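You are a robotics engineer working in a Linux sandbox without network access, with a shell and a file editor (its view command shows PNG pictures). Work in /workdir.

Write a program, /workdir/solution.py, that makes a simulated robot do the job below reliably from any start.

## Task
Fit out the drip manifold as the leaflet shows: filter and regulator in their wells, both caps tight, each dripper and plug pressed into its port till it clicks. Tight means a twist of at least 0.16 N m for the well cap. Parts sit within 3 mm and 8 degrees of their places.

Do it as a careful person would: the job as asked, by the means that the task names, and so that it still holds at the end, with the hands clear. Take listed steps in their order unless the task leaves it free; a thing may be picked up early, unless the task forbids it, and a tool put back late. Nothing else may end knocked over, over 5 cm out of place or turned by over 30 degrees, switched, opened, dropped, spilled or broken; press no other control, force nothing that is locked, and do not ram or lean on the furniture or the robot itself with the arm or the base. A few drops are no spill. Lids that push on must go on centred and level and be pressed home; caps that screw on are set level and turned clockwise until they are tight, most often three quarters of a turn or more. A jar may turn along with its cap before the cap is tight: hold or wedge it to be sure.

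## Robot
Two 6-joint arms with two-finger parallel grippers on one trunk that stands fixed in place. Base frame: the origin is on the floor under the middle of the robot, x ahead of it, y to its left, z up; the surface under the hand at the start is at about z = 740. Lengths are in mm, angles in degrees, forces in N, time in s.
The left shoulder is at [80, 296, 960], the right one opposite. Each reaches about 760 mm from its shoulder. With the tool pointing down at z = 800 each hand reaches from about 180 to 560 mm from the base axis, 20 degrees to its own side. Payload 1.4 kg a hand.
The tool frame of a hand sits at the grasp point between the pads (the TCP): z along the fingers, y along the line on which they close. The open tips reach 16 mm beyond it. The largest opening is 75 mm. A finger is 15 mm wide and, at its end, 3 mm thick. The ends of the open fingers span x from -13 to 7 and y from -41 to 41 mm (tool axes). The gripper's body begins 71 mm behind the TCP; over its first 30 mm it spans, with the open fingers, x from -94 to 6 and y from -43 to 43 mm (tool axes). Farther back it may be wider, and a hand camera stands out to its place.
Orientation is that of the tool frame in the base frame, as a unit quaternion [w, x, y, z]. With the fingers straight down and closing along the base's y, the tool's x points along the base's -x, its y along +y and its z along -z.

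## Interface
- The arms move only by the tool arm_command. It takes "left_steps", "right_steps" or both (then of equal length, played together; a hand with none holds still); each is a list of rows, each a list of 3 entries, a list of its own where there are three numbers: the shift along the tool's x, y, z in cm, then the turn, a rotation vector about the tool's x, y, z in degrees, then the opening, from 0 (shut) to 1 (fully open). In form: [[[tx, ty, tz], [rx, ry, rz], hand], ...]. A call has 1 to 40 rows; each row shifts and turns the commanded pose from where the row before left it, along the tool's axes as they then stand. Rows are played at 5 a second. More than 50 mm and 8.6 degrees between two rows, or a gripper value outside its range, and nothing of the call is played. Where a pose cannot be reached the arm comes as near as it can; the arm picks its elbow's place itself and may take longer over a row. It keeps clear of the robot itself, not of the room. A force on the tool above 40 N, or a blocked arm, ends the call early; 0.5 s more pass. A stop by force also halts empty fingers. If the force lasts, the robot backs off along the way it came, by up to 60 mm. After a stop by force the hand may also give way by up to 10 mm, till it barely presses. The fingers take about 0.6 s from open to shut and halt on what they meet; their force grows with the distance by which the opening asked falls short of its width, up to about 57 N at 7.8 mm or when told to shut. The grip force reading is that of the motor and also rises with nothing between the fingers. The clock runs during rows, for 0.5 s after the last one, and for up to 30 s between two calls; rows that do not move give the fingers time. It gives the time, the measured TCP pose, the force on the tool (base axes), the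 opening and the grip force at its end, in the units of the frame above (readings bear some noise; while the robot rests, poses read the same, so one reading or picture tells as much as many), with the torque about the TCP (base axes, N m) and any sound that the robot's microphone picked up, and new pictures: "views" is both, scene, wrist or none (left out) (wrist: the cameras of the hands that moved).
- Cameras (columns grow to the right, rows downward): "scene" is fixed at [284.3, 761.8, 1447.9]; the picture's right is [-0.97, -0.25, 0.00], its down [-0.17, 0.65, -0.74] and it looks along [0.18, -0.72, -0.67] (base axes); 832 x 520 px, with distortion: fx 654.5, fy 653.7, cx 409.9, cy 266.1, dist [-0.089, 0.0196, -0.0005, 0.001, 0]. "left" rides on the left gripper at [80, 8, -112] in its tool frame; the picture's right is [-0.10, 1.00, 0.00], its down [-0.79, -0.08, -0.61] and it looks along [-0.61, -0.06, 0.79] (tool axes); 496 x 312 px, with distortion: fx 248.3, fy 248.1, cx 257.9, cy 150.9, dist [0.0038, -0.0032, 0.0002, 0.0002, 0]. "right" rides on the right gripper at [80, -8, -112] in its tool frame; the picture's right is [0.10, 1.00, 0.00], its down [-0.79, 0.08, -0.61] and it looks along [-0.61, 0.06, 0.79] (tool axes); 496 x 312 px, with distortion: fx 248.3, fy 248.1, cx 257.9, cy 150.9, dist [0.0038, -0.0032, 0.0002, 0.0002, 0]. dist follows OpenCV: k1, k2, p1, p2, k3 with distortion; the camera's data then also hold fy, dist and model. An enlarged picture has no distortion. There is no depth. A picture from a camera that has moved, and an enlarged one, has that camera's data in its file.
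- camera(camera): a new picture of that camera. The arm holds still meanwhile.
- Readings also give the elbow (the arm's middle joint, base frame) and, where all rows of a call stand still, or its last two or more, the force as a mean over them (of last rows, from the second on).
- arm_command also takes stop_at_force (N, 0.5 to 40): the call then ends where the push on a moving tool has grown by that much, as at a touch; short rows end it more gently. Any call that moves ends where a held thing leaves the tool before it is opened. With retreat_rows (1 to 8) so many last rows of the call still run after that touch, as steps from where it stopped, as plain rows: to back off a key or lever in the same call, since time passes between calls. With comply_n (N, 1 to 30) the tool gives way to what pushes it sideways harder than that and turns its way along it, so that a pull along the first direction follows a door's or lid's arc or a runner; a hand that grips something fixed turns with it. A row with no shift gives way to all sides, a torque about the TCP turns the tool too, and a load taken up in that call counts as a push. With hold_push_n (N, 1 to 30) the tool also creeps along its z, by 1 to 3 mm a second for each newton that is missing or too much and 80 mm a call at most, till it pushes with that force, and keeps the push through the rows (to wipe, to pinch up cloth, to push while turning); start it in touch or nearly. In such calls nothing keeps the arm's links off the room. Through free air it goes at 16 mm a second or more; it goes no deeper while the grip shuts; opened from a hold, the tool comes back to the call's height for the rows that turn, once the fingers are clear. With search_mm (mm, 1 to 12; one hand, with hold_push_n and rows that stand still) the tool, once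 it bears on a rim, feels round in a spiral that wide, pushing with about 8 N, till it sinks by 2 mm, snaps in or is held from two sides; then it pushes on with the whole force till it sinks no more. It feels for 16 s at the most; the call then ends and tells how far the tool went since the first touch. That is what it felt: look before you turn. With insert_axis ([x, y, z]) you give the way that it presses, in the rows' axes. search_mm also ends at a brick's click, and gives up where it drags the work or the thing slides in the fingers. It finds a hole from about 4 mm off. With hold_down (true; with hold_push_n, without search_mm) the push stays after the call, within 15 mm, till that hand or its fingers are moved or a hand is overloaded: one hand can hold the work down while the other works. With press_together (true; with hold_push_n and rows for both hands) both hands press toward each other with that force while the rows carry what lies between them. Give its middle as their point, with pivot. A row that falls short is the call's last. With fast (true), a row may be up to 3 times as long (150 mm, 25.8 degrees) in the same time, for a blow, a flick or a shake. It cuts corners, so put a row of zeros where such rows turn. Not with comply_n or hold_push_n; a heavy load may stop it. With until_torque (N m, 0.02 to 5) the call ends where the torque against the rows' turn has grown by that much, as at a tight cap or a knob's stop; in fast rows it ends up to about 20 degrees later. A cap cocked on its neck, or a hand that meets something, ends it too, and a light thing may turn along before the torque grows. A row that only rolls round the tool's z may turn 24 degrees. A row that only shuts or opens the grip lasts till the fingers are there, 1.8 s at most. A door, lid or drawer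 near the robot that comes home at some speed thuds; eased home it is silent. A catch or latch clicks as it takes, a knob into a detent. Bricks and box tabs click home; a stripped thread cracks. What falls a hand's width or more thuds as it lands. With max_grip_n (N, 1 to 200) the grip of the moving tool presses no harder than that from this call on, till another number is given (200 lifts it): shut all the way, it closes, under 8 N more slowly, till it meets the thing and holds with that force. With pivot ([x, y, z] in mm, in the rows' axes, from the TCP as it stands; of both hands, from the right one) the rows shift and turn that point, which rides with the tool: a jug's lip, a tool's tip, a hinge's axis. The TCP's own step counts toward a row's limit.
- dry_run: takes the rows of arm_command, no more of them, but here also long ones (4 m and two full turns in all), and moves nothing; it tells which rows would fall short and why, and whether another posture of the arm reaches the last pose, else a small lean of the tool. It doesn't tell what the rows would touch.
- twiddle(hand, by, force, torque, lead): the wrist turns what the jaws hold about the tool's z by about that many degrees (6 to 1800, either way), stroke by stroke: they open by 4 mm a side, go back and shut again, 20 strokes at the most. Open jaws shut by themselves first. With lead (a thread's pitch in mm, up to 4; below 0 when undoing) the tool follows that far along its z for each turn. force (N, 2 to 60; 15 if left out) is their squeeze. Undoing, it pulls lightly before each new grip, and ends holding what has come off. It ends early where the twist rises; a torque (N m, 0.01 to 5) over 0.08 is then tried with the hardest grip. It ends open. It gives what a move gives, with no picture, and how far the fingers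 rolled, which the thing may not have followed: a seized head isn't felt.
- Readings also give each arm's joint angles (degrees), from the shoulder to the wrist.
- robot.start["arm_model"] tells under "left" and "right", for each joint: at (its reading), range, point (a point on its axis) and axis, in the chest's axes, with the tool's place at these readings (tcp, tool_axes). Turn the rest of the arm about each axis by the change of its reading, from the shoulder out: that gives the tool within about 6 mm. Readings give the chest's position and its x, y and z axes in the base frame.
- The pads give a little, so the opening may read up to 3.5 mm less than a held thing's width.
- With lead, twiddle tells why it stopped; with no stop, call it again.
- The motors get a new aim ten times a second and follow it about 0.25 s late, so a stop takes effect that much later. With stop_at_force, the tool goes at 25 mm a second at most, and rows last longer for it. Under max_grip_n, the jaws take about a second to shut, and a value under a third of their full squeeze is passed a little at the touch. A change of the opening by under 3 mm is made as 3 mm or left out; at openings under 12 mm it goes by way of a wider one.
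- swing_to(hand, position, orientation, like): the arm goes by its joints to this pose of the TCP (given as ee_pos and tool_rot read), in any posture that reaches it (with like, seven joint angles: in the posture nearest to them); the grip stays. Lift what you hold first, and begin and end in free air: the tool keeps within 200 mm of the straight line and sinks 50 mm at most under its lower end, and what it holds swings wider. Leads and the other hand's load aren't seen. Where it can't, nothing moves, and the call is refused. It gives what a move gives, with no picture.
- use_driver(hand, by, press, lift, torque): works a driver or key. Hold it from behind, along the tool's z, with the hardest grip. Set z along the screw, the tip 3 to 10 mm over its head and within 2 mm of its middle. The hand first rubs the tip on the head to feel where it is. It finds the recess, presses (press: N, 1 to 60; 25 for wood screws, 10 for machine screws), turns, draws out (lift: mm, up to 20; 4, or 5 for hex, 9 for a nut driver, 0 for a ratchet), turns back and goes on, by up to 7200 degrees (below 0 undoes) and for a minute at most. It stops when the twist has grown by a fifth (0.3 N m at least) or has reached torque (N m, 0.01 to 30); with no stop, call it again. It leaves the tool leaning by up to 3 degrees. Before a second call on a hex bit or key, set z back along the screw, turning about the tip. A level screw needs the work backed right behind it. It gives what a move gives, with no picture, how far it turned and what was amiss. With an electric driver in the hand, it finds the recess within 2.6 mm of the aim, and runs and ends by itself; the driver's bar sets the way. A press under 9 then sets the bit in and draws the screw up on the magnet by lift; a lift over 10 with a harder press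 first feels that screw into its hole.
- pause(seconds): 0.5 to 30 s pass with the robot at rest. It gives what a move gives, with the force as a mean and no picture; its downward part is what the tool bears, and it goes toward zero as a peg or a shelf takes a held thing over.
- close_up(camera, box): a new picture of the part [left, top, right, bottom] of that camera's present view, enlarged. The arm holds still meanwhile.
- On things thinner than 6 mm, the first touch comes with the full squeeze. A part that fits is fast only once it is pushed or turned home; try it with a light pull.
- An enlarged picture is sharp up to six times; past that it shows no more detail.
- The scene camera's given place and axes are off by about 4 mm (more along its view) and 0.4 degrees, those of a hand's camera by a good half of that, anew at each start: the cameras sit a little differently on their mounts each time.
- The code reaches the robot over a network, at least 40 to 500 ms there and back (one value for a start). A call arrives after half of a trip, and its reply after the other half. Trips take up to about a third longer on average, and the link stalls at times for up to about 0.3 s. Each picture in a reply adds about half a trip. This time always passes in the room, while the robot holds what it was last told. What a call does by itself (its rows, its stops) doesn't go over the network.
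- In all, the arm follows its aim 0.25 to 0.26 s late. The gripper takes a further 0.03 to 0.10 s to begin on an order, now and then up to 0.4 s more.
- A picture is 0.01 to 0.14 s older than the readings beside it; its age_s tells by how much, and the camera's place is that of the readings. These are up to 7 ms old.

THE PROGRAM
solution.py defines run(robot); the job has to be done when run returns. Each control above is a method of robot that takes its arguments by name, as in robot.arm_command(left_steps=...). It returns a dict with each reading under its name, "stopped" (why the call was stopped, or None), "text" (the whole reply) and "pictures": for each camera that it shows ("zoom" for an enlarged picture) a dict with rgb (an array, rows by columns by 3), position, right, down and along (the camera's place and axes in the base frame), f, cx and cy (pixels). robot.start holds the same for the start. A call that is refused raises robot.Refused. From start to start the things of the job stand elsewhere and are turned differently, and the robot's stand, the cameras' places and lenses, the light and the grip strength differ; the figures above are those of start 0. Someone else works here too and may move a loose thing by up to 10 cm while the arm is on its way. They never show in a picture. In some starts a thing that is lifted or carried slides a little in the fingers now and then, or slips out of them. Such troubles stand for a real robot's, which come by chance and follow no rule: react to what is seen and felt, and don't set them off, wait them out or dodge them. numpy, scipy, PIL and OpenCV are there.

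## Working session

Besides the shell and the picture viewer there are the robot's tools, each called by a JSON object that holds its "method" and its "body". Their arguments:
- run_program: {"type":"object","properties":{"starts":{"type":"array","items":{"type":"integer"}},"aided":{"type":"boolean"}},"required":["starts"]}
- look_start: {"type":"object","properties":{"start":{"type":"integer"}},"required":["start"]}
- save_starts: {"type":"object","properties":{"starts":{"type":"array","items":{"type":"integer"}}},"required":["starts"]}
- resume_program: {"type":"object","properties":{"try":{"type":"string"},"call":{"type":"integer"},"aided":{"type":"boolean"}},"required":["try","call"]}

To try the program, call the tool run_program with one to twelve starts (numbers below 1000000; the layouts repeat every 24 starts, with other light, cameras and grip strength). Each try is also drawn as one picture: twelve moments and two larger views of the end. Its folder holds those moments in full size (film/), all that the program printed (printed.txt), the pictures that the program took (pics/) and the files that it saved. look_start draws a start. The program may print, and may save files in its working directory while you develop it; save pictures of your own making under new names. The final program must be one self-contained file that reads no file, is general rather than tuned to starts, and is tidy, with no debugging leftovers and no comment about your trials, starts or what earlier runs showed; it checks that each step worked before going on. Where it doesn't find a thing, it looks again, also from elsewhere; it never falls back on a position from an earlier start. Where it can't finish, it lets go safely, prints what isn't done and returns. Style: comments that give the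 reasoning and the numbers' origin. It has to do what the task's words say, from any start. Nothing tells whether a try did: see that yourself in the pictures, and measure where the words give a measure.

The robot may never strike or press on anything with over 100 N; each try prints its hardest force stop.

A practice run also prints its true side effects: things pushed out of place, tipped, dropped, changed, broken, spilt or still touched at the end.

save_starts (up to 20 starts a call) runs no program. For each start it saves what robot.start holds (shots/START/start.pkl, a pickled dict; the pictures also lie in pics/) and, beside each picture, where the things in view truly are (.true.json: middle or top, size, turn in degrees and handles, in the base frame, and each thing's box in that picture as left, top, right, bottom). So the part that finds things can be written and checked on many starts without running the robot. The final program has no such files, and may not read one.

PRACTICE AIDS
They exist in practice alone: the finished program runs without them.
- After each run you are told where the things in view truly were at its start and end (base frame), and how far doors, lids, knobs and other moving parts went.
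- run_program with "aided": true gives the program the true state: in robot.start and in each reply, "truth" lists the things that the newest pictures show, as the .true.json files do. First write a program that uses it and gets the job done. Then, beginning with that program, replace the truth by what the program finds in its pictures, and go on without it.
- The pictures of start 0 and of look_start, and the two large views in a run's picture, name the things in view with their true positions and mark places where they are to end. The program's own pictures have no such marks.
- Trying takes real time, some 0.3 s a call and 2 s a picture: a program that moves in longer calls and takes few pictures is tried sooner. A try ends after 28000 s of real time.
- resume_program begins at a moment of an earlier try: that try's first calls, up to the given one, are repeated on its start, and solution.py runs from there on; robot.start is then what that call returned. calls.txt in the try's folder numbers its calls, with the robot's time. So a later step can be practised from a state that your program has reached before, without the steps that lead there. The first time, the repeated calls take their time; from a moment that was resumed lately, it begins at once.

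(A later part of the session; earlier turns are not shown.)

```bash
cd /workdir && cat src/65_eyes.py src/70_plan.py
```

```text
# --------------------------------------------------------------------------------------
# Looking: finding the things, and finding out by how much the arms' readings are off.
# --------------------------------------------------------------------------------------

KINDS = [FILTER, REGULATOR, CAP, RED_DRIPPER, GREEN_DRIPPER, BLUE_DRIPPER, PLUG]
WORK_ZONE = np.array([370, 580])    # half the size of the bench that is searched, in the manifold's frame


class Eyes:
    def __init__(self, place):
        self.place, self.robot = place, place.robot
        self.scene_pose, self.bench_colour = camera_pose(self.robot.start["pictures"]["scene"]), np.ones(3)
        self.last_seen = []         # where parts went missing

    def scene(self, points=None):
        return View(close_up(self.robot, "scene", self.scene_pose, points), self.scene_pose, self.bench_colour)

    def colour_of_bench(self, views):
        colours = []
        for view in views:
            pixels = view.grid(6)[0]
            points = on_level(view, pixels, BENCH_Z)
            bare = ((abs(points[:, :2] - (450, 0)) < (230, 480)).all(1) & view.shows(points)
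                    & ~self.place.things().hides(view.eye, points))
            colours.append(view.rgb[pixels[bare, 1], pixels[bare, 0]])
        return np.median(np.vstack(colours), axis=0)

    def find_manifold(self, view, look):
        """The board's colour gives its middle and its length; the whole model, on an enlarged picture,
        tells which end is which. Gives the motion that would put that picture's camera right."""
        found = [patch for patch, _ in patches(view, BOARD, BOARD_TOP) if norm(patch[0, :2]) < 900]
        for first in found[:3]:
            points = np.vstack([patch for patch in found if norm(patch.mean(0) - first.mean(0)) < 200])
            middle = np.r_[cv2.minAreaRect(points[:, :2].astype(np.float32))[0], BENCH_Z]
            yaw = heading(np.linalg.svd(points - points.mean(0), full_matrices=False)[2][0])
            guesses, fits = [pose(middle, rot(z=yaw + turn)) for turn in (90, -90)], []
            near = look(apply(guesses[0], cube(30 * UP, np.array([100, 215, 35]))))
            for guess in guesses:
                for shift, turn in (((30, 30, 0.1), (0.01, 0.01, 8)), (6, (0.1, 0.1, 2))):
                    freedom = Freedom(guess[:3, 3], shift, turn)
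                    guess = fit_colours(near, Body(MANIFOLD + PIPE, guess), freedom) @ guess
                motion, quality = fit_edges([near], Body(MANIFOLD, guess), Freedom(middle, 8, (1, 1, 2)),
                                            Body(PIPE, guess), reach=5, gap=2.5)
                fits.append((quality, motion @ guess))
            quality, seen = max(fits, key=lambda fit: fit[0])
            if quality > GOOD_FIT:
                # The manifold lies flat on the bench, so whatever else the fit says is the camera's error.
                self.place.manifold = pose((*seen[:2, 3], BENCH_Z), rot(z=heading(seen[:, 0])))
                return self.place.manifold @ inv(seen)

    def in_reach(self, point):
        """Whether a point is on the stretch of bench round the manifold that the arms can get at."""
        return (abs(apply(inv(self.place.manifold), point)[:2]) < WORK_ZONE).all()

    def find_leaflet(self, view):
        """It stands somewhere behind the manifold. The wall is as pale as it is, so its pictures lead the search."""
        guess, others = self.place.manifold @ pose((225, 0, 0)), self.place.things(but=[LEAFLET])
        for shift in ((40, 90, 0.1), (15, 20, 0.1)):
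            freedom = Freedom(guess[:3, 3], shift, (0.01, 0.01, 4))
            guess = fit_colours(view, Body(LEAFLET + LEAFLET_PICTURES, guess), freedom, others) @ guess
        self.place.leaflet = fit_edges([view], Body(LEAFLET, guess), freedom, others, reach=15, gap=5)[0] @ guess

    def find_block(self, view):
        others = self.place.things(but=[DRIPPER_BLOCK])
        for patch, area in patches(view, BLOCK, 14, others):
            if area > 4000 and self.in_reach(patch.mean(0)):
                middle, size, turn = cv2.minAreaRect(patch[:, :2].astype(np.float32))
                guess = pose((*middle, BENCH_Z), rot(z=turn + 90 * (size[0] < size[1])))
                freedom = Freedom(guess[:3, 3], (8, 8, 0.1), (0.01, 0.01, 4))
                start = fit_colours(view, Body(DRIPPER_BLOCK, guess), freedom, others)
                motion, quality = fit_edges([view], Body(DRIPPER_BLOCK, guess), freedom, others, 4, 3, start)
                if quality > GOOD_FIT or self.place.block is None:
                    self.place.block = motion @ guess

    def sight_manifold(self, view, freedom, rough=False):
        """Put a picture's camera where the manifold in it says that it is. Tells whether that worked."""
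        body, others = Body(MANIFOLD, self.place.manifold), self.place.things(but=[MANIFOLD])
        start = fit_colours(view, body + Body(PIPE, self.place.manifold), freedom) if rough else np.eye(4)
        motion, quality = max((fit_edges([view], body, freedom, others, reach, 2.5, start) for reach in (3, 7)),
                              key=lambda fit: fit[1])
        if quality > GOOD_FIT:
            view.place = inv(motion) @ view.place
        return quality > GOOD_FIT

    def sight_from_postures(self, arm):
        """Look at the manifold from postures that differ as much as can be, each with another opening.
        The fingers' outlines tell how the camera sits on the hand."""
        place = self.place
        targets = apply(place.manifold, [(0, -60, BODY_TOP), (0, 40, BODY_TOP)])
        choice = np.array([joints for target in targets for joints in place.viewpoints(arm, target, 290)])
        taken, views, states = [choice[abs(choice - arm.joints).max(1).argmin()]], [], []
        for _ in range(5):
            taken.append(choice[norm(choice[:, None] - taken).min(1).argmax()])
        for joints, width in zip(sorted(taken, key=lambda joints: joints[5]), (15, 75, 30, 60, 15, 75)):
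            arm.opening = width
            place.travel(arm, joints)
            views.append(arm.look())
            states.append((arm.read - arm.slack, arm.tool, arm.width))
        arm.bench_colour = self.colour_of_bench(views)
        for view in views:
            view.rgb /= arm.bench_colour
        arm.mount = fit_mount(views, [width for _, _, width in states], arm.mount)
        sightings = []
        for view, (read, tool, width) in zip(views, states):
            view.place, view.cover = tool @ arm.mount, arm.cover(width)
            if self.sight_manifold(view, Freedom(tool[:3, 3], 12, 3.5), rough=True):
                sightings.append((read, view.place @ inv(arm.mount)))
        calibrate(arm, sightings)

    def missing(self):
        return [kind for kind in KINDS if sum(part.kind is kind for part in self.place.parts) < kind.count]

    def spot_parts(self, look, points=None):
        """Add the missing parts that a camera sees. Each patch of a part's colour and about its size
        is checked in an enlarged picture. Gives the spots that stay in doubt."""
        place, doubts = self.place, []
        view = even_out(look(points), place.things())
        for paint in {kind.paint for kind in self.missing()}:
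            for patch, area in patches(view, paint, 12, place.things(), place.fixtures(MANIFOLD, DRIPPER_BLOCK)):
                spot = patch.mean(0)
                likely = [kind for kind in self.missing() if kind.paint == paint and 0.5 < area / kind.radius ** 2 < 14]
                if not likely or not self.in_reach(spot) or place.things().hides(view.eye, spot[None])[0]:
                    continue
                near = even_out(look(cube(spot, max(kind.height for kind in likely))), place.things())
                found, quality, kind = max(((*fit_resting_part(near, kind, spot, place.things()), kind) for kind in likely),
                                           key=lambda fit: fit[1])
                if quality > GOOD_FIT:
                    place.parts.append(Part(kind, found))
                else:
                    doubts.append(spot)
        return doubts

    def survey(self):
        """Look over the bench with the scene camera, a quarter at a time."""
        doubts = []
        for arm in self.place.arms:
            self.place.park(arm)
        self.find_block(self.scene(apply(self.place.manifold, cube(np.array([0, -280, 0]), np.array([220, 180, 0])))))
        for corner in cube(0, np.r_[WORK_ZONE, 0])[::2]:
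            if self.missing():
                quarter = cube(0.45 * corner + 25 * UP, 0.55 * abs(corner) + 25 * UP)
                doubts += self.spot_parts(self.scene, apply(self.place.manifold, quarter))
        return doubts

    def face(self, target, distance, slant=0, count=1):
        """Bring a hand's camera to look at a point from about that slant, one after the other from up to
        `count` sides. Yields the arm each time."""
        eyes = []
        for arm in sorted(self.place.arms, key=lambda arm: norm(target - shoulder(arm.side)) + 100 * arm.is_parked):
            for joints in self.place.viewpoints(arm, target, distance, slant):
                eye = (arm.tool_at(joints) @ arm.mount)[:3, 3]
                if len(eyes) < count and all(angle(eye - target, other - target) > 25 for other in eyes):
                    eyes.append(eye)
                    arm.opening = 75
                    self.place.travel(arm, joints)
                    yield arm

    def sweep(self, spots, kinds):
        """Look at one spot after another with the hands' cameras, while a part of some kinds is missing."""
        for spot in spots:
            if set(kinds) & set(self.missing()):
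                for arm in self.face(spot, 300):
                    self.spot_parts(arm.look)

    def seek(self, kinds):
        """Look for missing parts: where one was last seen, with the scene camera, where that was in doubt, all over."""
        self.sweep(self.last_seen[-1:], kinds)
        if set(kinds) & set(self.missing()):
            spots = [(x, y, 10) for y in (-200, 0, 200, -400, 400) for x in (0, 170, -200)]
            self.sweep(self.survey()[:4] + list(apply(self.place.manifold, spots)), kinds)

    def correct_near(self, arm, point):
        """Take out what is left of an arm's error by a look at the manifold round a point,
        or else at all of it. Gives the picture."""
        for points, spread in ((cube(point, np.array([55, 55, 25])), 2.5), (None, 6)):
            view = arm.look(points)
            before = view.place
            if arm.held is not None:
                view.cover += arm.held.kind.at(inv(arm.mount) @ arm.grip)
            if self.sight_manifold(view, Freedom(point, spread, spread / 6), rough=points is None):
                arm.local = view.place @ inv(before) @ arm.local
                return view
        raise Setback("the manifold can't be made out")

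    def sits_right(self, arm, seat):
        """Look whether a part is caught in its seat and straight, or if it has been made fast, whether it is home."""
        view, kind = self.correct_near(arm, seat.mouth + (10 + seat.height / 2) * UP), seat.kind
        view.shaded, others = True, self.place.things([seat.part])
        highest = seat.mouth[2] - seat.home[2, 3] - seat.catch + 2
        fit = max((refit(view, kind, raised(seat.home, height), (0.3, 0.3, 3), (2, 2, 0.1), others)
                   for height in np.arange(0, highest, 3)), key=lambda fit: evidence(view, kind.at(fit.place), others))
        height, tilt = (fit.place - seat.home)[2, 3], angle(fit.place[:3, 2], UP)
        aside = norm((apply(fit.place, kind.middle) - seat.mouth)[:2])
        # The task allows 3 mm and 8 degrees. What isn't down yet can still lean a little more.
        right = (fit.quality > GOOD_FIT and aside < 2.5 + 0.1 * height and tilt < 6 + 0.15 * height
                 and -2.5 < height < (2.5 if seat.fast else highest))
        if right:
            seat.part.place = raised(seat.home, height)
        return right

    def look_again(self, arm, part):
        """Bring a loose part's pose up to date. Gives the motion from the old pose to the new."""
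        view = even_out(arm.look(cube(part.middle, part.kind.height / 2 + 16)), self.place.things())
        fit = fit_resting_part(view, part.kind, part.middle, self.place.things([part]))
        if fit.quality < GOOD_FIT and part.kind.paint == WHITE:
            view.shaded = True
            fit = best_fit([fit, fit_resting_part(view, part.kind, part.middle, self.place.things([part]))])
        if fit.quality < FAIR_FIT:
            self.lose(part, "isn't where it was")
        motion = (pose(apply(fit.place, part.kind.middle) - part.middle)
                  @ about(part.middle, align(part.place[:3, 2], fit.place[:3, 2])))
        part.place = motion @ part.place
        return motion

    def lose(self, part, how):
        self.place.parts.remove(part)
        self.last_seen.append(np.r_[part.middle[:2], BENCH_Z + 10])
        raise Setback(f"a {part.kind.name} {how}")

    def feel_hold(self, arm):
        if arm.width < 2:
            part, arm.held = arm.held, None
            part.place = arm.tool @ arm.grip
            self.lose(part, "isn't in the fingers")

    def check_hold(self, arm):
        """See whether a part is still in the fingers, and how. Tells whether its pose could be made out."""
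        self.feel_hold(arm)
        kind = arm.held.kind
        view = arm.look(apply(arm.tool @ arm.grip, cube(kind.middle, kind.solid.bounds[1] + 7)))
        view.place, view.shaded = arm.mount, True
        grip, quality = fit_held_part(view, kind, arm.grip, self.place.things().moved(inv(arm.tool)))
        if quality > FAIR_FIT:
            arm.grip = grip
        return quality > FAIR_FIT

    def get_bearings(self):
        place = self.place
        for arm in place.arms:
            arm.reset_aim()
            place.park(arm)
        view = self.scene(cube(np.array([480, -50, BENCH_Z]), np.array([200, 480, 0])))
        self.bench_colour = self.colour_of_bench([view])
        view.rgb /= self.bench_colour
        error = self.find_manifold(view, self.scene)
        if error is None:
            raise Setback("the manifold is nowhere to be seen")
        self.scene_pose = error @ self.scene_pose
        self.find_leaflet(self.scene(apply(place.manifold, cube(np.array([300, 0, 130]), np.array([150, 380, 130])))))
        self.survey()
        for arm in place.arms[::-1]:
            self.sight_from_postures(arm)


def calibrate(arm, sightings):
    """Find the errors of the arm's base, joints and camera with which its readings give the poses that were seen.
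    The spreads are the errors to be expected; the fingers have already fixed the camera's shift."""
    base, mount = Freedom(shoulder(arm.side), (9, 9, 4), 0.8), Freedom(np.zeros(3), 0.6, 0.3)

    def misfit(unknowns):
        at_camera, at_base, offsets, sag, shift = np.split(unknowns, [6, 12, 18, 24])
        arm.base, arm.offsets, arm.sag = base.motion(at_base), offsets * (0.4, 0.8, 0.6, 3.5, 2, 2), SAG * (1 + 0.5 * sag)
        # In the posture that the arm began in, the shift about makes up for the offsets.
        true, read = (forward(arm.side, arm.first_read + off)[6, :3, 3] for off in (arm.offsets, 0))
        arm.shift = read - true + 3 * shift
        misses = [inv(seen) @ arm.tool_at(read + arm.misreading(read)) @ mount.motion(at_camera) for read, seen in sightings]
        # The play in the joints leaves about 0.6 mm and 0.2 degrees unexplained; a miss far beyond that counts less.
        misses = np.ravel([(miss[:3, 3] / 0.6, rotvec(miss) / 0.2) for miss in misses])
        return np.r_[misses / (1 + (misses / 4) ** 2) ** 0.25, unknowns]

    best = least_squares(misfit, np.zeros(27)).x
    misfit(best)
    arm.mount = mount.motion(best[:6]) @ arm.mount


def fit_mount(views, widths, mount):
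    """The camera's pose in the tool frame. To fit one motion to pictures of different openings,
    each picture gets its own pair of fingers."""
    for view in views:
        view.place, view.cover = mount, GRIPPER_RAIL.moved(inv(mount))
    motion = fit_edges(views, [fingers(width, 3) for width in widths], Freedom(np.zeros(3), 3, 0.05), reach=4, gap=1)[0]
    return inv(motion) @ mount


# --------------------------------------------------------------------------------------
# Planning. A part that lies on its side has to turn by a right angle on its way, so the hand
# takes it leaning one way and sets it leaning the other. Each choice has a merit: 1 where
# there is room and reach to spare, 0 where there is none.
# --------------------------------------------------------------------------------------

Grip = namedtuple("Grip", "merit pose width lean skew")     # the pose is the part's, in the tool frame
Hold = namedtuple("Hold", "merit arm grip tool opening")    # a hand at a part that rests somewhere
Plan = namedtuple("Plan", "merit part take goal")
Stroke = namedtuple("Stroke", "merit part arm start end")
NO_HOLD, NO_PLAN = Hold(0.0, None, None, None, None), Plan(0.0, None, None, None)

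PAD_POINTS = {(-1.5, 0, 6): 1.0, (0, 0, 8.5): 0.95, (2, 0, 10.5): 0.8}      # with their merits
SPINS = np.array([pose(rotation=rot(z=spin)) for spin in np.arange(0, 360, 7.5)])
HOVER = 40.0    # mm above a part from where the hand looks at it and goes straight down
RAKE_OPENING, RAKE_LENGTH = 3.0, 70.0


@lru_cache
def grips(kind):
    """Square across its axis, to fit it; or askew, by two of its rims, which only serves to shift it."""
    pinches = [(1.0, neck * UP, 2 * kind.radius, 0) for neck in kind.necks]
    outline = np.array([(0, side * r, z) for r, z in zip(kind.solid.r, kind.solid.z) for side in (1, -1)])
    for skew in (-75, -60, -45, -30, -15, 15, 30, 45, 60, 75):
        turned = outline @ rot(x=skew).T
        ends = [turned[:, 1].argmin(), turned[:, 1].argmax()]
        _, width, stagger = np.ptp(turned[ends], axis=0)
        # Rims that lie far from opposite each other let the part twist out.
        if stagger < 13 and width < 50:
            pinches.append((0.6 * (1 - stagger / 25), outline[ends].mean(0), width, skew))
    return [Grip(merit * pad_merit, pose(pad, pointing(0, lean).T @ rot(x=skew)) @ pose(-middle), width, lean, skew)
            for merit, middle, width, skew in pinches for pad, pad_merit in PAD_POINTS.items() for lean in range(-180, 180, 5)]


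def merit_of(amount, ample):
    """Rises steeply from none, and still a little beyond what is ample."""
    share = np.maximum(amount, 0) / ample
    return 0.9 * np.minimum(share, 1) + 0.1 * share / (share + 1)


def ranked(choices):
    return sorted((choice for choice in choices if choice.merit > 0), key=lambda choice: -choice.merit)


def best_hold(place, arm, part, where, choice, gaps=(22, 14, 8), least=0.0):
    """The best way for a hand to be at a part with one of some grips, its fingers open by one of the gaps.
    The part is round, so the hand may be anywhere round its axis."""
    tools = (where @ SPINS @ np.linalg.inv([grip.pose for grip in choice])[:, None]).reshape(-1, 4, 4)
    merits, widths = np.repeat([(grip.merit, grip.width) for grip in choice], len(SPINS), axis=0).T
    # On a slanting line the fingers would push a part into the bench or lift it off it.
    merits *= (1 - 1.5 * tools[:, 2, 1] ** 2) * (tools[:, 2, 2] < -0.3)
    left = np.flatnonzero(merits > least)
    joints, spare = arm.solve(tools[left])
    merits[left] *= merit_of(spare + 3, 12) * merit_of(np.nan_to_num(joints[:, 2]), 55) * (spare >= 0)
    left, best, count = left[np.argsort(-merits[left])], NO_HOLD, 8
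    # Working out the room takes time, so it is done for the most promising first, till none left can win.
    while len(left) and merits[left[0]] > least:
        batch, left, count = left[:count], left[count:], min(2 * count, 200)
        for gap in gaps:
            bonus = merit_of(gap, gaps[0]) ** 0.5
            hopeful, room = batch, np.full(len(batch), 12.0)
            for height in (0, HOVER / 2, HOVER, None):
                total = merits[hopeful] * bonus * merit_of(room, 6)
                hopeful, room, total = (each[total > least] for each in (hopeful, room, total))
                if len(hopeful) and height is not None:
                    room = np.minimum(room, place.room(arm, raised(tools[hopeful], height), widths[hopeful] + gap, [part], 12))
            if len(hopeful):
                i, least = hopeful[total.argmax()], 1.02 * total.max()
                best = Hold(total.max(), arm, choice[i // len(SPINS)], tools[i], widths[i] + gap)
    return best


def hold_to_set(place, arm, part, goal, grip, least=0.0):
    """A part is let go a little above its goal, and by a small opening."""
    return best_hold(place, arm, part, raised(goal, 3), [grip._replace(merit=1)], (10,), least)


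def grips_at_seat(place, part, seat):
    """For each arm, the grips with which it can set a part into a seat, and how well."""
    most = 50 if part.kind.height > 40 else 65      # leaning more, the camera wouldn't see the seat
    return {arm: ranked(grip._replace(merit=grip.merit * hold_to_set(place, arm, part, seat, grip).merit)
                        for grip in grips(part.kind) if -65 <= grip.lean <= most and not grip.skew)
            for arm in place.arms}


def best_take(place, part, where, choices):
    """The best hold of either arm, each with its own choice of grips."""
    best = NO_HOLD
    for arm, choice in choices.items():
        if choice:
            best = (ranked([best, best_hold(place, arm, part, where, choice, least=best.merit)]) + [best])[0]
    return best


def free_places(place, part):
    """Poses in which a part could rest on the bare bench, at the roomiest spots within easy reach."""
    spots = np.array([(x, y, BENCH_Z) for x in range(280, 561, 20) for y in range(-440, 441, 20)])
    room, chosen = place.things([part]).distance(spots + 10 * UP, 70.0) - 0.05 * norm(spots[:, :2] - (400, 0)), []
    while len(chosen) < 10 and room.max() > 20:
        chosen.append(spots[room.argmax()])
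        room[norm(spots - chosen[-1]) < 110] = 0
    return [part.kind.resting(spot, yaw, tilt) for spot in chosen for tilt in part.kind.tilts if tilt in (0, 90)
            for yaw in (range(0, 360, 30) if tilt else [0])]


def plan_shifting(place, part, for_seat):
    """The best way to move a part to a place where one of the grips for its seat can take it.
    The search passes over whatever can't beat the best so far by a tenth."""
    takes = ranked(best_hold(place, arm, part, part.place, [grip for grip in grips(part.kind) if grip.lean // 30 == group])
                   for arm in place.arms for group in range(-6, 6))
    onward = ranked(Plan(best_take(place, part, goal, for_seat).merit, part, None, goal) for goal in free_places(place, part))
    best = NO_PLAN
    for plan in onward:
        for take in takes:
            bound = take.merit * plan.merit
            if bound > 1.1 * best.merit:
                merit = bound * hold_to_set(place, take.arm, part, plan.goal, take.grip, best.merit / bound).merit
                if merit > best.merit:
                    best = Plan(merit, part, take, plan.goal)
    return best


def plan_raking(place, part):
    """The best stroke that draws a part to where it is nearer to an arm's easy reach, 400 mm from its shoulder,
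    and has more room. The fingers slope down beyond the part, so that their underside sweeps it along."""
    others, body, best = place.things([part]), part.kind.at(part.place), Stroke(0.0, part, None, None, None)
    tips = hand_balls("left")
    tips = (tips[:, :3] + RAKE_OPENING * tips[:, 4:] * (0, 1, 0))[tips[:, 2] > -35]
    drops = np.arange(0, 45)[:, None, None] * UP
    for arm in place.arms:
        for yaw in range(0, 360, 15):
            way = rot(z=yaw)[:, 0]
            lane = part.middle - np.linspace(0, RAKE_LENGTH, 8)[:, None] * way
            room = others.distance(lane, 60.0) - part.kind.radius
            ease = room - 0.5 * abs(norm((lane - shoulder(arm.side))[:, :2]) - 400)
            promise = 0.3 * merit_of(ease[-1] - ease[0], 30) * (room[2:].min() > 5)
            if promise <= best.merit:
                continue
            beyond = (body.boxes[1][0] - part.middle)[2] * UP + (part.kind.radius + 14) * way
            tools = np.array([pose(part.middle + beyond + 10 * UP, pointing(yaw, lean) @ rot(z=roll)) @ pose(-15 * UP)
                              for lean in range(0, 66, 5) for roll in range(-180, 180, 30)])
            tools = tools[arm.solve(tools)[1] > 0]
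            for tool in tools:
                # Down till the fingers are 6 mm into the part, which the soft wrist turns into 1 or 2 N.
                points = apply(tool, tips) - drops
                touch = (body.distance(points.reshape(-1, 3), 1.0).reshape(len(drops), -1) < 0) | (points[..., 2] < BENCH_Z + 10)
                tool[2, 3] -= touch.any(1).argmax() + 6
            ends = pose(-RAKE_LENGTH * way) @ tools
            gaps = [place.room(arm, each, RAKE_OPENING, [part]) for each in (tools, raised(tools, HOVER), (tools + ends) / 2, ends)]
            merits = promise * merit_of(np.min(gaps, axis=0), 8) * (0.5 - 0.5 * tools[:, 2, 2])
            if merits.max(initial=0) > best.merit:
                best = Stroke(merits.max(), part, arm, tools[merits.argmax()], ends[merits.argmax()])
    return best
```

```bash
cd /workdir && ls runs/024_start2 | grep -v '^o[0-9]'; tail -3 runs/024_start2/calls.txt | cut -c1-400; for s in 2 9 11; do grep -E "  arm |BEARINGS" runs/024_start$s/log.txt | cut -c1-200;  grep -E "INSERT" runs/024_start$s/log.txt | tail -1| cut -c1-200; done; grep -n -E "PRESS plug" runs/024_start4/log.txt
```

```text
calls.txt
film
film.png
log.txt
pics
printed.txt
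solution.py
views.pkl
340 585.2 s close_up
341 594.5 s arm_command
342 595.9 s arm_command
 117.6 #50 BEARINGS missing [] M [481.15 -49.12] 0.2
 117.6 #50   arm left [ 3.58 -1.07 -1.55] [27. -6. -9.] [-0.8 -0.8  0.6  7.   2.4 -0.9]
 117.6 #50   arm right [ 2.43  5.03 -1.17] [-13.  -3.   2.] [ 0.  -0.   0.1 -3.4 -0.8 -1.4]
 559.7 #320 INSERT cap [481.  -4.] 0.90 left L44 sl0 gNone skNone open52 q[-33.  30. 107.   2. -19.  20.]
 138.4 #51 BEARINGS missing ['blue dripper', 'plug'] M [ 473.47 -101.25] -0.6
 138.4 #51   arm left [-0.16  8.21 -2.14] [ 5. -4. -3.] [-0.2  0.  -0.2  1.7  0.3  0.8]
 138.4 #51   arm right [-9.56 -5.98 -1.25] [-9. 10.  3.] [ 0.1  0.2  0.4 -3.4 -0.9 -0.1]
 307.9 #133 INSERT cap [475.  17.] 0.90 left L39 sl-1 gNone skNone open51 q[-34.  34. 102.   6.  -3.   2.]
 111.6 #48 BEARINGS missing [] M [481.51 204.73] 0.1
 111.6 #48   arm left [ 1.55  2.83 -0.76] [ 9. -0. -3.] [ 0.1 -0.6  0.2  1.8 -0.9  2.5]
 111.6 #48   arm right [ 3.52  6.33 -0.52] [-3.  0. -1.] [ 0.1 -0.2 -0.2 -0.4 -1.2  0.8]
1037.2 #598 INSERT red dripper [456. 185.] 0.88 left L55 sl1 gNone skNone open32 q[-32.  26. 129.  -8.  45. -46.]
286:1477.5 #847 PRESS plug
315:1576.2 #903 PRESS plug
329:1601.0 #921 PRESS plug
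361:1628.2 #941 PRESS plug
391:1655.4 #960 PRESS plug
423:1682.0 #980 PRESS plug
456:1709.4 #1002 PRESS plug
```

```bash
cd /workdir && sed -n '270,362p' runs/024_start4/log.txt | cut -c1-190
```

```text
1413.9 #805 PICK plug [ 315. -188.  749.] 0.61 right L-25 sl-0 g65 sk0 open40 q[30. 53. 91. 61. -4. -9.]
1421.7 #807 rest plug q 0.77 at [ 315.9 -187.1  749.1] yaw 39 tilt 89.9 | TRUE err [ 2.9 -1.1  0.1] yaw -142.0 tilt 90 o141
1433.5 #815   inhand True q 0.60 moved [-0.9  0.9 -1.3] 1.0 deg w 16.4 ERR [0.9 0.8 0.4] 0 o142
1433.5 #815   picked w 16.4/18.0 F 60 vs plan [2.57 0.62 0.92] 0.5 deg
1433.5 #815 INSERT plug [ 354. -364.] 0.87 right L65 sl-0 gNone skNone open27 q[ 16.  13. 155. -15. -62.  59.]
1441.6 #818   inhand True q 0.84 moved [ 0.  0. -0.] 0.2 deg w 16.4 ERR [ 1.6  1.2 -0.8] 0 o143
1441.6 #819 sight True q 0.64 [-0.95 -1.72  0.44] [-0.22  0.   -0.11] o144
1446.9 #822   push 1.5 [2.  0.9 9.9] -> [0.4 0.5 5.2] tilt 0.2 TRUE [350.0, -361.0, 800.0] y109 t0 [0.3, -2.2, 4.8]
1454.6 #828   push 1.5 [ 1.9  0.6 11.4] -> [ 0.4 -0.3  5.1] tilt 1.3 TRUE [350.0, -362.0, 799.0] y108 t1 [-0.4, 1.6, 3.5]
1466.9 #838   settle n 9 0.8 [-0.27  0.25  1.22] [ 0.82 -1.93 -0.86] lags [[-0.4, -1.1, -0.9, -0.6, -1.5, -0.7], [0.5, 0.7, 0.4, 0.5, 0.7, 0.3]]
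1468.4 #839   push 1.5 [ 3.5 -1.3  9.6] -> [-0.2 -1.1  1.5] tilt 2.8 TRUE [351.0, -362.0, 796.0] y110 t3 [-2.4, -1.2, 2.6]
1469.9 #840   push 3 [-0.2 -1.1  1.5] -> [ 0.7 -0.6 -0.9] tilt 0.6 TRUE [351.0, -362.0, 794.0] y109 t1 [-0.1, 0.9, 4.9]
1470.9 #841   push 1.5 [ 0.7 -0.6 -0.9] -> [ 0.7 -0.8 -0.7] tilt 0.2 TRUE [351.0, -362.0, 794.0] y109 t1 [-1.0, -2.1, 4.2]
1470.9 #842   inhand True q 0.74 moved [ 0.   0.  -0.1] 0.1 deg w 16.4 ERR [ 0.9 -0.6 -0.5] -1 o145
1470.9 #843 sight True q 0.78 [-0.08 -0.26  0.03] [-0.04  0.15  0.02] o146
1477.5 #847   inserted tries 3 fast False TRUE [351.0, -362.0, 794.0] y109 t0
1477.5 #847 PRESS plug
1484.2 #849 sight True q 0.80 [-0.64 -0.1   0.34] [-0.1   0.23  0.06] o147
1484.2 #849   sits True plug q 0.67 e 52 [ 0.2 -0.2  0.6] tilt 0.7 TRUE [351.0, -362.0, 794.0] y109 t0 o148
1492.8 #854   push 6 [-1.8  0.2 -0.8] [0.9, -0.7, 9.7]
1494.0 #855   push 10 [-1.8  0.2 -1.4] [-3.6, -0.7, 12.3]
1495.1 #856   push 14 [-2.4  0.3 -2.3] [-5.0, 0.9, 15.8]
1496.4 #857    < arm_command  ['heard: snap']
1496.4 #857   push 18 [-3.7  0.5 -3.8] [-1.2, -0.9, 24.3]
1501.8 #862 sight True q 0.78 [0.59 0.4  0.65] [ 0.01 -0.08  0.12] o149
1501.8 #862   sits True plug q 0.82 e 62 [ 0.1 -0.3 -0.3] tilt 0.8 TRUE [351.0, -362.0, 793.0] y109 t0 o150
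1501.8 #862 PICK plug [ 462. -468.  749.] 0.83 right L-0 sl-0 g90 sk0 open40 q[-25.  58.  70.  52.  -0.  18.]
1510.4 #864 rest plug q 0.71 at [ 463.  -468.5  748.9] yaw -43 tilt 90.0 | TRUE err [ 4.  -1.5 -0.1] yaw 137.0 tilt 90 o151
1519.9 #870   inhand True q 0.87 moved [-0.7  0.6 -0.4] 0.3 deg w 16.6 ERR [ 1.4  0.8 -0.1] 1 o152
1519.9 #870   picked w 16.6/18.0 F 59 vs plan [-2.24  0.51 -2.96] 0.1 deg
1519.9 #870 SET DOWN [ 346. -211.  749.]
1538.0 #878 rest plug q 0.67 at [ 338.7 -201.8  749.3] yaw 119 tilt 90.0 | TRUE err [ 2.7 -2.8  0.3] yaw 29.0 tilt 90 o153
1538.0 #878 PICK plug [ 339. -202.  749.] 0.71 right L-35 sl-0 g55 sk0 open40 q[ 49.  41. 122.  31. -32. -66.]
1541.7 #880 rest plug q 0.65 at [ 338.  -201.6  749.3] yaw 119 tilt 90.0 | TRUE err [ 2.  -2.6  0.3] yaw 29.0 tilt 90 o154
1553.8 #888   inhand True q 0.86 moved [ 0.8  1.  -0.3] 1.9 deg w 16.6 ERR [0.9 0.1 0.9] -0 o155
1553.8 #888   picked w 16.6/18.0 F 59 vs plan [-0.06  0.52  0.34] 0.4 deg
1553.8 #888 INSERT plug [ 421. -370.] 0.88 right L55 sl-0 gNone skNone open28 q[-29.  23. 130.   9.  52. -67.]
1561.7 #891   inhand True q 0.92 moved [-0.   0.   0.1] 0.2 deg w 16.6 ERR [ 0.3 -0.3 -0.3] 1 o156
1561.7 #892 sight True q 0.74 [0.85 0.04 1.04] [ 0.08 -0.39  0.14] o157
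1567.3 #895   push 1.5 [ 1.1 -1.3 10.1] -> [ 0.4 -0.5  4. ] tilt 0.7 TRUE [418.0, -368.0, 798.0] y-122 t1 [1.2, -0.6, 2.7]
1568.5 #896   push 3 [ 0.4 -0.5  4. ] -> [ 0.1 -0.7 -0.3] tilt 0.4 TRUE [418.0, -368.0, 794.0] y-122 t1 [-3.5, 3.6, 2.6]
1569.6 #897   push 1.5 [ 0.1 -0.7 -0.3] -> [ 0.4 -0.6 -0.1] tilt 0.7 TRUE [418.0, -368.0, 794.0] y-122 t1 [-3.7, 2.6, 2.2]
1569.6 #898   inhand True q 0.77 moved [-0.2 -0.2 -0.2] 0.2 deg w 16.6 ERR [ 1.7 -0.3  0.4] -0 o158
1569.6 #899 sight True q 0.78 [-0.86  0.18 -0.43] [-0.13  0.46 -0.03] o159
1576.2 #903   inserted tries 1 fast False TRUE [418.0, -367.0, 794.0] y-129 t0
1576.2 #903 PRESS plug
1580.0 #905 sight True q 0.82 [-1.05 -0.48 -0.03] [-0.01  0.24 -0.12] o160
1580.0 #905   sits True plug q 0.60 e 44 [-0.2 -0.1  0.5] tilt 1.2 TRUE [418.0, -367.0, 794.0] y-129 t0 o161
1592.2 #913   push 6 [-6.2  1.1 -1.1] [0.8, 0.1, 8.5]
1593.6 #914   push 10 [-6.5  0.8 -2.9] [-6.7, 2.8, 11.8]
1594.9 #915    < arm_command stopped in row 4 (right hand): the force on the tool passed its limit at 51 N (the readings are from after the stop); the commanded pose is now the measured one 
1594.9 #915 SETBACK in follow : the right arm stopped: stopped in row 4 (right hand): the force on the tool passed its limit at 51 N (the readings are from after the stop); the commanded pos
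1596.2 #916    < arm_command  ['stops so far: 1, the hardest at 51 N']
1597.2 #917    < arm_command  ['stops so far: 1, the hardest at 51 N']
1598.0 #918    < arm_command  ['stops so far: 1, the hardest at 51 N']
1598.9 #919    < swing_to  ['stops so far: 1, the hardest at 51 N']
1601.0 #920    < arm_command  ['stops so far: 1, the hardest at 51 N']
1601.0 #921 sight True q 0.76 [-0.61 -0.69 -0.52] [ 0.12  0.06 -0.09] o162
1601.0 #921   sits True plug q 0.80 e 63 [-0.1  0.  -0.6] tilt 0.1 TRUE [419.0, -368.0, 793.0] y-130 t0 o163
1601.0 #921 PRESS plug
1603.5 #922    < arm_command  ['stops so far: 1, the hardest at 51 N']
1603.5 #923 sight True q 0.81 [-1.14 -0.68  0.08] [-0.08  0.26  0.02] o164
1603.5 #923   sits True plug q 0.64 e 48 [ 0.  -0.2 -0.5] tilt 1.0 TRUE [419.0, -368.0, 793.0] y-130 t0 o165
1605.6 #924    < arm_command  ['stops so far: 1, the hardest at 51 N']
1607.5 #925    < arm_command  ['stops so far: 1, the hardest at 51 N']
1609.5 #926    < arm_command  ['stops so far: 1, the hardest at 51 N']
1610.6 #927    < arm_command  ['stops so far: 1, the hardest at 51 N']
1611.7 #928    < arm_command  ['stops so far: 1, the hardest at 51 N']
1611.7 #928   push 6 [-1.4 -0.8 -2.1] [0.6, 0.6, 8.9]
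1612.9 #929    < arm_command  ['stops so far: 1, the hardest at 51 N']
1612.9 #929   push 10 [-1.6 -0.9 -2.9] [2.7, 0.2, 17.0]
1614.2 #930    < arm_command  ['stops so far: 1, the hardest at 51 N']
1614.2 #930   push 14 [-1.9 -0.7 -3.5] [1.1, -1.1, 18.5]
1615.2 #931    < arm_command  ['stops so far: 1, the hardest at 51 N']
1615.2 #931   push 18 [-3.5 -0.5 -5. ] [-0.5, -0.8, 24.0]
1616.5 #932    < arm_command  ['stops so far: 1, the hardest at 51 N']
1616.5 #932   push 22 [-2.4 -0.3 -5.2] [-4.4, -0.5, 24.3]
1617.8 #933    < arm_command  ['stops so far: 1, the hardest at 51 N']
1617.8 #933   push 26 [-5.2  0.1 -6.7] [1.2, 0.0, 24.9]
1619.2 #934    < arm_command  ['stops so far: 1, the hardest at 51 N']
1619.2 #934   push 30 [ -5.6   0.2 -10.2] [-5.5, 0.1, 32.0]
1620.7 #935    < arm_command  ['stops so far: 1, the hardest at 51 N']
1620.7 #935   push 34 [ -6.9   0.5 -11.2] [2.2, -1.2, 34.2]
1621.9 #936    < arm_command  ['stops so far: 1, the hardest at 51 N']
1623.2 #937    < arm_command  ['stops so far: 1, the hardest at 51 N']
1625.3 #938    < arm_command  ['stops so far: 1, the hardest at 51 N']
1626.1 #939    < swing_to  ['stops so far: 1, the hardest at 51 N']
1626.1 #939 SETBACK in press : the plug didn't click
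1628.2 #940    < arm_command  ['stops so far: 1, the hardest at 51 N']
1628.2 #941 sight True q 0.75 [-0.24 -0.45 -0.22] [ 0.07 -0.   -0.07] o166
1628.2 #941   sits True plug q 0.75 e 58 [-0.1 -0.  -0.5] tilt 0.2 TRUE [419.0, -368.0, 793.0] y-130 t0 o167
1628.2 #941 PRESS plug
1630.7 #942    < arm_command  ['stops so far: 1, the hardest at 51 N']
```

```bash
cd /workdir && grep "#915" runs/024_start4/log.txt | head -1; grep -n -E "out of reach|can't be made" runs/024_start4/log.txt | cut -c1-420; grep -h -E "^ *[0-9.]+ #[0-9]+   push 6 \[[^>]*$" runs/024_start*/log.txt | cut -c1-80 | awk '{$1="";$2="";print}' | head -40
```

```text
1594.9 #915    < arm_command stopped in row 4 (right hand): the force on the tool passed its limit at 51 N (the readings are from after the stop); the commanded pose is now the measured one ['heard: snap', 'stops so far: 1, the hardest at 51 N', 'stopped in row 4 (right hand): the force on the tool passed its limit at 51 N (the readings are from after the stop); the commanded pose is now the measured one']
242:1322.3 #749 SETBACK in insert : the manifold can't be made out
447:1703.8 #996    < arm_command  ["right hand out of reach, approached as far as the arm can: row 1 (row 1: the arm can't take that pose from this posture; short by 0.0 mm and 3.0 degrees)", 'stops so far: 1, the hardest at 51 N']
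448:1703.8 #996 SETBACK in press : the right arm stopped: out of reach
  push 6 [-0.7 0.8 -1.6] [-3.2, 0.6, 7.9]
  push 6 [-0.8 0.9 1.6] [0.6, -0.3, 11.1]
  push 6 [-3.6 -1.8 -0.3] [1.0, 0.4, 9.5]
  push 6 [ 3.6 -2.7 -1.6] [2.0, -1.0, 10.3]
  push 6 [ 0.8 -0.7 1.4] [-0.1, -0.2, 10.8]
  push 6 [-0. -0.8 -1.5] [-0.4, -0.9, 9.6]
  push 6 [-1.8 0.5 -0.5] [-1.7, 1.6, 8.8]
  push 6 [1.1 0.4 0.9] [1.9, 0.9, 10.7]
  push 6 [-0.5 -1.1 -1.7] [0.6, 0.8, 8.5]
  push 6 [-2.1 -0.5 -2.1] [2.4, -0.1, 11.1]
  push 6 [-0.8 -3.3 -1.4] [2.5, 1.6, 11.6]
  push 6 [-3.9 2.4 11.1] [0.3, -0.1, 13.9]
  push 6 [-0.1 -0.5 1.5] [0.2, -1.3, 10.1]
  push 6 [-1.4 -1.2 1.4] [0.5, 1.3, 10.8]
  push 6 [-0.4 1. -0.1] [1.5, -0.1, 11.3]
  push 6 [-0.5 -0.4 1.2] [-0.4, 0.4, 10.6]
  push 6 [-0. -0.1 1.2] [0.1, -1.6, 9.9]
  push 6 [-0.2 -0.1 1.2] [-0.3, -1.2, 12.1]
  push 6 [-1.8 0.2 -0.8] [0.9, -0.7, 9.7]
  push 6 [-6.2 1.1 -1.1] [0.8, 0.1, 8.5]
  push 6 [-1.4 -0.8 -2.1] [0.6, 0.6, 8.9]
  push 6 [-2. 0.2 -2.1] [0.9, -0.5, 8.8]
  push 6 [-1.8 -0.7 -2.1] [1.7, -0.3, 10.7]
  push 6 [-2.1 0.7 -2. ] [0.4, 0.5, 8.1]
  push 6 [-2.3 0.2 -2.1] [1.6, -0.8, 10.0]
  push 6 [-6.9 2.4 5.4] [0.8, -0.6, 12.6]
  push 6 [ 0.8 -0.4 3.4] [-1.5, 1.8, 10.4]
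  push 6 [-0.4 0.3 -0.1] [0.4, -0.5, 8.9]
  push 6 [-2.3 -1. -1. ] [1.8, 2.7, 10.1]
  push 6 [-0.7 -0.2 1.7] [-0.1, -0.2, 11.0]
  push 6 [0.3 0.2 0.5] [4.2, 0.7, 12.7]
  push 6 [-0.1 1.2 1.9] [3.7, 2.2, 11.5]
  push 6 [-1.8 -2.4 -1.9] [-0.9, 0.0, 9.2]
  push 6 [-4.8 -1.6 -2.9] [4.2, 1.7, 12.9]
```

```bash
cd /workdir && grep -n -E "PRESS|snap|sits" runs/024_start7/log.txt | cut -c1-150 | sed -n '1,60p'
```

```text
46: 178.6 #76   sits True filter q 0.78 e 80 [ 0.2  0.  12.1] tilt 0.4 TRUE [481.0, 168.0, 805.0] y-48 t1 o035
47: 178.6 #76 PRESS filter
49: 181.9 #78   sits True filter q 0.79 e 90 [ 0.1 -0.  12.3] tilt 0.3 TRUE [481.0, 168.0, 805.0] y-48 t1 o037
57: 207.6 #97   sits True filter q 0.86 e 82 [ 1.4 -0.3  1.1] tilt 3.2 TRUE [480.0, 168.0, 794.0] y-48 t3 o039
72: 251.8 #124   sits True regulator q 0.80 e 62 [ 0.   0.  -0.3] tilt 0.1 TRUE [479.0, 95.0, 793.0] y-130 t0 o047
88: 302.2 #151   sits True cap q 0.90 e 109 [-0.1 -0.3  8. ] tilt 0.4 TRUE [480.0, 168.0, 819.0] y-164 t0 o056
90: 570.0 #312   sits True cap q 0.83 e 131 [ 0.4  0.3 -0.8] tilt 0.3 TRUE [480.0, 168.0, 810.0] y-164 t0 o058
107: 622.1 #342   sits True cap q 0.83 e 112 [-0.2 -0.4  8.3] tilt 0.3 TRUE [480.0, 95.0, 819.0] y-149 t0 o066
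109: 895.5 #507   sits True cap q 0.87 e 116 [ 0.3  0.2 -0.6] tilt 0.5 TRUE [480.0, 95.0, 810.0] y-149 t0 o068
130: 978.3 #556 PRESS red dripper
132: 997.9 #561   sits True red dripper q 0.76 e 109 [-0.1  0.1  0.8] tilt 0.1 TRUE [454.0, 30.0, 797.0] y-162 t0 o078
136:1013.9 #572    < arm_command  ['heard: snap']
139:1019.1 #577   sits True red dripper q 0.81 e 107 [-0.2  0.1 -0.1] tilt 0.3 TRUE [454.0, 30.0, 796.0] y-163 t0 o080
155:1085.6 #613 PRESS red dripper
157:1090.6 #615   sits True red dripper q 0.82 e 124 [-0.1 -0.   0.6] tilt 0.2 TRUE [506.0, -58.0, 797.0] y-179 t0 o088
162:1117.3 #634    < arm_command  ['heard: snap']
165:1123.1 #639   sits True red dripper q 0.86 e 123 [-0.   0.  -0.7] tilt 0.4 TRUE [506.0, -58.0, 796.0] y-180 t0 o090
185:1212.3 #686 PRESS green dripper
187:1215.8 #688   sits True green dripper q 0.81 e 120 [-0.  -0.   0.8] tilt 0.1 TRUE [454.0, -102.0, 797.0] y-157 t0 o101
189:1229.5 #697    < arm_command  ['heard: snap']
192:1235.8 #702   sits True green dripper q 0.85 e 117 [-0.1 -0.  -0.3] tilt 0.2 TRUE [454.0, -102.0, 796.0] y-157 t0 o103
214:1332.8 #758 PRESS green dripper
216:1351.4 #762   sits True green dripper q 0.85 e 123 [-0.2 -0.2  0.7] tilt 0.4 TRUE [506.0, 30.0, 797.0] y174 t0 o114
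219:1364.0 #770    < arm_command  ['heard: snap']
222:1369.0 #775   sits True green dripper q 0.85 e 123 [ 0.  -0.  -0.6] tilt 0.3 TRUE [506.0, 30.0, 796.0] y175 t0 o116
236:1430.7 #809 PRESS blue dripper
238:1436.7 #811   sits True blue dripper q 0.83 e 118 [-0.1  0.1  0.2] tilt 0.3 TRUE [506.0, -102.0, 797.0] y-72 t0 o124
240:1453.0 #822    < arm_command  ['heard: snap']
243:1459.3 #827   sits True blue dripper q 0.85 e 111 [-0.   0.1 -0.5] tilt 0.2 TRUE [506.0, -102.0, 796.0] y-72 t0 o126
257:1518.5 #858 PRESS blue dripper
259:1537.9 #862   sits True blue dripper q 0.82 e 118 [-0.2  0.2  0.9] tilt 0.2 TRUE [454.0, -14.0, 797.0] y-157 t0 o134
263:1559.5 #877    < arm_command  ['heard: snap']
266:1564.9 #882   sits True blue dripper q 0.84 e 121 [-0.1 -0.1 -0.4] tilt 0.2 TRUE [454.0, -14.0, 796.0] y-157 t0 o136
290:1648.2 #929 PRESS plug
292:1652.7 #931   sits True plug q 0.79 e 58 [-0.  -0.2  0.5] tilt 0.5 TRUE [454.0, -58.0, 794.0] y-8 t0 o149
295:1666.0 #940    < arm_command  ['heard: snap']
298:1672.5 #945   sits True plug q 0.84 e 59 [-0.2 -0.1 -0.2] tilt 0.1 TRUE [454.0, -58.0, 793.0] y-8 t0 o151
327:1804.5 #1007 PRESS plug
329:1809.0 #1009   sits True plug q 0.74 e 57 [-0.1  0.2  0.4] tilt 0.6 TRUE [506.0, -14.0, 794.0] y-173 t0 o163
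333:1832.4 #1026    < arm_command  ['heard: snap']
336:1838.6 #1031   sits True plug q 0.82 e 59 [-0.   0.  -0.4] tilt 0.6 TRUE [506.0, -14.0, 793.0] y-173 t0 o165
```

```bash
cd /workdir && grep -n -E "CHANGED" runs/024_start7/log.txt | cut -c1-150 | head -40; cat runs/024_start7/printed.txt | head -30; sed -n '185,194p;236,243p' runs/024_start7/log.txt | cut -c1-170
```

```text
99: 601.9 #328    CHANGED pressure regulator (480.0, 95.0, 794.0, -130.0, 2)
310:1751.3 #971    CHANGED green dripper (453.0, -101.0, 797.0, -156.0, 11)
312:1755.7 #972    CHANGED green dripper (454.0, -102.0, 797.0, -155.0, 0)
Trying again: a plug isn't where it was
Trying again: the plug lies otherwise than it seemed
All parts are fitted.
1212.3 #686 PRESS green dripper
1215.8 #688 sight True q 0.86 [-0.36 -0.7  -0.74] [-0.15  0.19  0.16] o100
1215.8 #688   sits True green dripper q 0.81 e 120 [-0.  -0.   0.8] tilt 0.1 TRUE [454.0, -102.0, 797.0] y-157 t0 o101
1228.2 #696   push 6 [-2.3 -1.  -1. ] [1.8, 2.7, 10.1]
1229.5 #697    < arm_command  ['heard: snap']
1229.5 #697   push 10 [-2.1 -1.2 -3. ] [0.0, 0.5, 13.4]
1235.8 #702 sight True q 0.82 [ 0.9  -0.33  0.99] [ 0.05 -0.17 -0.07] o102
1235.8 #702   sits True green dripper q 0.85 e 117 [-0.1 -0.  -0.3] tilt 0.2 TRUE [454.0, -102.0, 796.0] y-157 t0 o103
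1235.8 #702 PICK green dripper [592.  -8. 751.] 0.55 right L30 sl0 g-60 sk0 open44 q[ 32.  73.  42.  41. -17.  33.]
1243.1 #704 rest green dripper q 0.87 at [591.4  -8.5 749.9] yaw 176 tilt 90.1 | TRUE err [ 3.4  1.5 -1.1] yaw 176.0 tilt 90 o104
1430.7 #809 PRESS blue dripper
1436.7 #811 sight True q 0.81 [0.76 0.06 1.18] [ 0.06 -0.17  0.16] o123
1436.7 #811   sits True blue dripper q 0.83 e 118 [-0.1  0.1  0.2] tilt 0.3 TRUE [506.0, -102.0, 797.0] y-72 t0 o124
1451.8 #821   push 6 [0.3 0.2 0.5] [4.2, 0.7, 12.7]
1453.0 #822    < arm_command  ['heard: snap']
1453.0 #822   push 10 [ 0.4  0.2 -2.3] [-1.7, -0.2, 14.6]
1459.3 #827 sight True q 0.85 [-0.2  -0.81 -0.88] [ 0.12  0.13 -0.19] o125
1459.3 #827   sits True blue dripper q 0.85 e 111 [-0.   0.1 -0.5] tilt 0.2 TRUE [506.0, -102.0, 796.0] y-72 t0 o126
```

```bash
cd /workdir && sed -n '298,330p' runs/024_start7/log.txt | cut -c1-200; sed -n '962,976p' runs/024_start7/calls.txt
```

```text
1672.5 #945   sits True plug q 0.84 e 59 [-0.2 -0.1 -0.2] tilt 0.1 TRUE [454.0, -58.0, 793.0] y-8 t0 o151
1672.5 #945 PICK plug [658.  34. 749.] 0.60 left L50 sl0 g140 sk0 open40 q[-18.  74.  49.  16. -30.  29.]
1693.9 #949 rest plug q 0.50 at [655.4  36.9 748.4] yaw -45 tilt 90.0 | TRUE err [-4.6 11.9 -0.6] yaw -52.0 tilt 90 o152
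1693.9 #949 SETBACK in pick_up : the plug lies otherwise than it seemed
1693.9 #949 PICK plug [655.  37. 748.] 0.56 left L45 sl0 g135 sk0 open40 q[-21.  71.  53.  14. -16.  17.]
1700.2 #951 rest plug q 0.62 at [658.7  31.4 748.4] yaw -49 tilt 90.1 | TRUE err [-1.3  6.4 -0.6] yaw -52.0 tilt 90 o153
1708.9 #957   inhand True q 0.83 moved [ 4.4  0.3 -5. ] 3.3 deg w 16.4 ERR [-8.1 10.1  1.4] 3 o154
1708.9 #957   picked w 16.4/18.0 F 56 vs plan [ 4.48  0.39 -4.42] 3.1 deg
1708.9 #957 SET DOWN [ 334. -109.  749.]
1723.7 #966 rest plug q 0.61 at [ 341.4 -119.8  748.9] yaw -58 tilt 90.1 | TRUE err [-3.6 13.2 -0.1] yaw 31.0 tilt 90 o155
1723.7 #966 PICK plug [ 341. -120.  749.] 0.62 right L-25 sl0 g65 sk0 open40 q[ 12.  42. 113.  35.  24.  68.]
1741.8 #970 rest plug q 0.69 at [ 350.6 -130.9  749.6] yaw 121 tilt 89.9 | TRUE err [5.6 2.1 0.6] yaw 31.0 tilt 90 o156
1751.3 #971    CHANGED green dripper (453.0, -101.0, 797.0, -156.0, 11)
1751.3 #971    < arm_command  ['heard: pop']
1755.7 #972    CHANGED green dripper (454.0, -102.0, 797.0, -155.0, 0)
1764.7 #979   settle n 6 1.3 [-0.17  0.5  -0.87] [-0.36  1.02  0.03] lags [[-0.3, -1.3, -1.9, 0.2, -0.5, -1.3], [0.6, 1.9, 0.4, 0.8, 1.7, 1.2]]
1769.8 #983   inhand True q 0.70 moved [-0.7  0.6 -0.4] 0.1 deg w 16.6 ERR [ 0.4 -1.4  0.9] -0 o157
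1769.8 #983   picked w 16.6/18.0 F 56 vs plan [-0.08  0.42  0.24] 0.7 deg
1769.8 #983 INSERT plug [510. -12.] 0.88 right L65 sl-1 gNone skNone open28 q[ 44.  42. 114. -31. -40.  23.]
1778.9 #986   inhand True q 0.82 moved [-0. -0. -0.] 0.1 deg w 16.6 ERR [ 0.2  0.2 -0.6] 0 o158
1778.9 #987 sight True q 0.59 [ 1.52 -0.92  1.6 ] [ 0.22 -0.55 -0.25] o159
1783.0 #989   push 1.5 [0.3 1.2 9.2] -> [0.4 1.3 5.8] tilt 0.3 TRUE [505.0, -13.0, 800.0] y-173 t0 [0.6, -1.3, 3.8]
1790.5 #995   push 1.5 [ 0.1  0.9 11. ] -> [-0.7 -0.6  5.6] tilt 0.7 TRUE [505.0, -14.0, 800.0] y-175 t1 [-1.7, -4.5, 2.8]
1795.6 #999   push 1.5 [ 3.   0.8 11.4] -> [ 0.9 -0.6  2.2] tilt 1.6 TRUE [506.0, -14.0, 796.0] y-172 t2 [0.6, 0.8, 2.9]
1797.0 #1000   push 3 [ 0.9 -0.6  2.2] -> [ 1.  -0.6 -1.2] tilt 0.3 TRUE [506.0, -14.0, 794.0] y-173 t1 [-4.1, -3.9, 5.5]
1798.1 #1001   push 1.5 [ 1.  -0.6 -1.2] -> [ 1.4 -0.6 -0.9] tilt 0.3 TRUE [506.0, -14.0, 794.0] y-173 t1 [-4.5, -2.3, 4.1]
1798.1 #1002   inhand True q 0.64 moved [ 2.7 -1.8 11.6] 51.1 deg w 16.4 ERR [10.8 -2.6 -8. ] 50 o160
1798.1 #1003 sight True q 0.77 [-0.32  0.81  0.26] [-0.04  0.33  0.24] o161
1804.5 #1007   inserted tries 3 fast False TRUE [506.0, -14.0, 794.0] y-173 t0
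1804.5 #1007 PRESS plug
1809.0 #1009 sight True q 0.81 [ 0.38 -0.41  0.45] [-0.08 -0.05 -0.02] o162
1809.0 #1009   sits True plug q 0.74 e 57 [-0.1  0.2  0.4] tilt 0.6 TRUE [506.0, -14.0, 794.0] y-173 t0 o163
1828.5 #1023   push 6 [-4.8 -1.6 -2.9] [4.2, 1.7, 12.9]
962 1719.7 s arm_command
963 1721.0 s arm_command
964 1722.8 s arm_command
965 1723.7 s swing_to
966 1723.8 s close_up
967 1733.3 s arm_command
968 1736.2 s arm_command
969 1741.8 s arm_command
970 1742.0 s close_up
971 1751.3 s arm_command
972 1755.7 s arm_command
973 1757.8 s arm_command
974 1759.0 s arm_command
975 1760.3 s arm_command
976 1761.3 s arm_command
```

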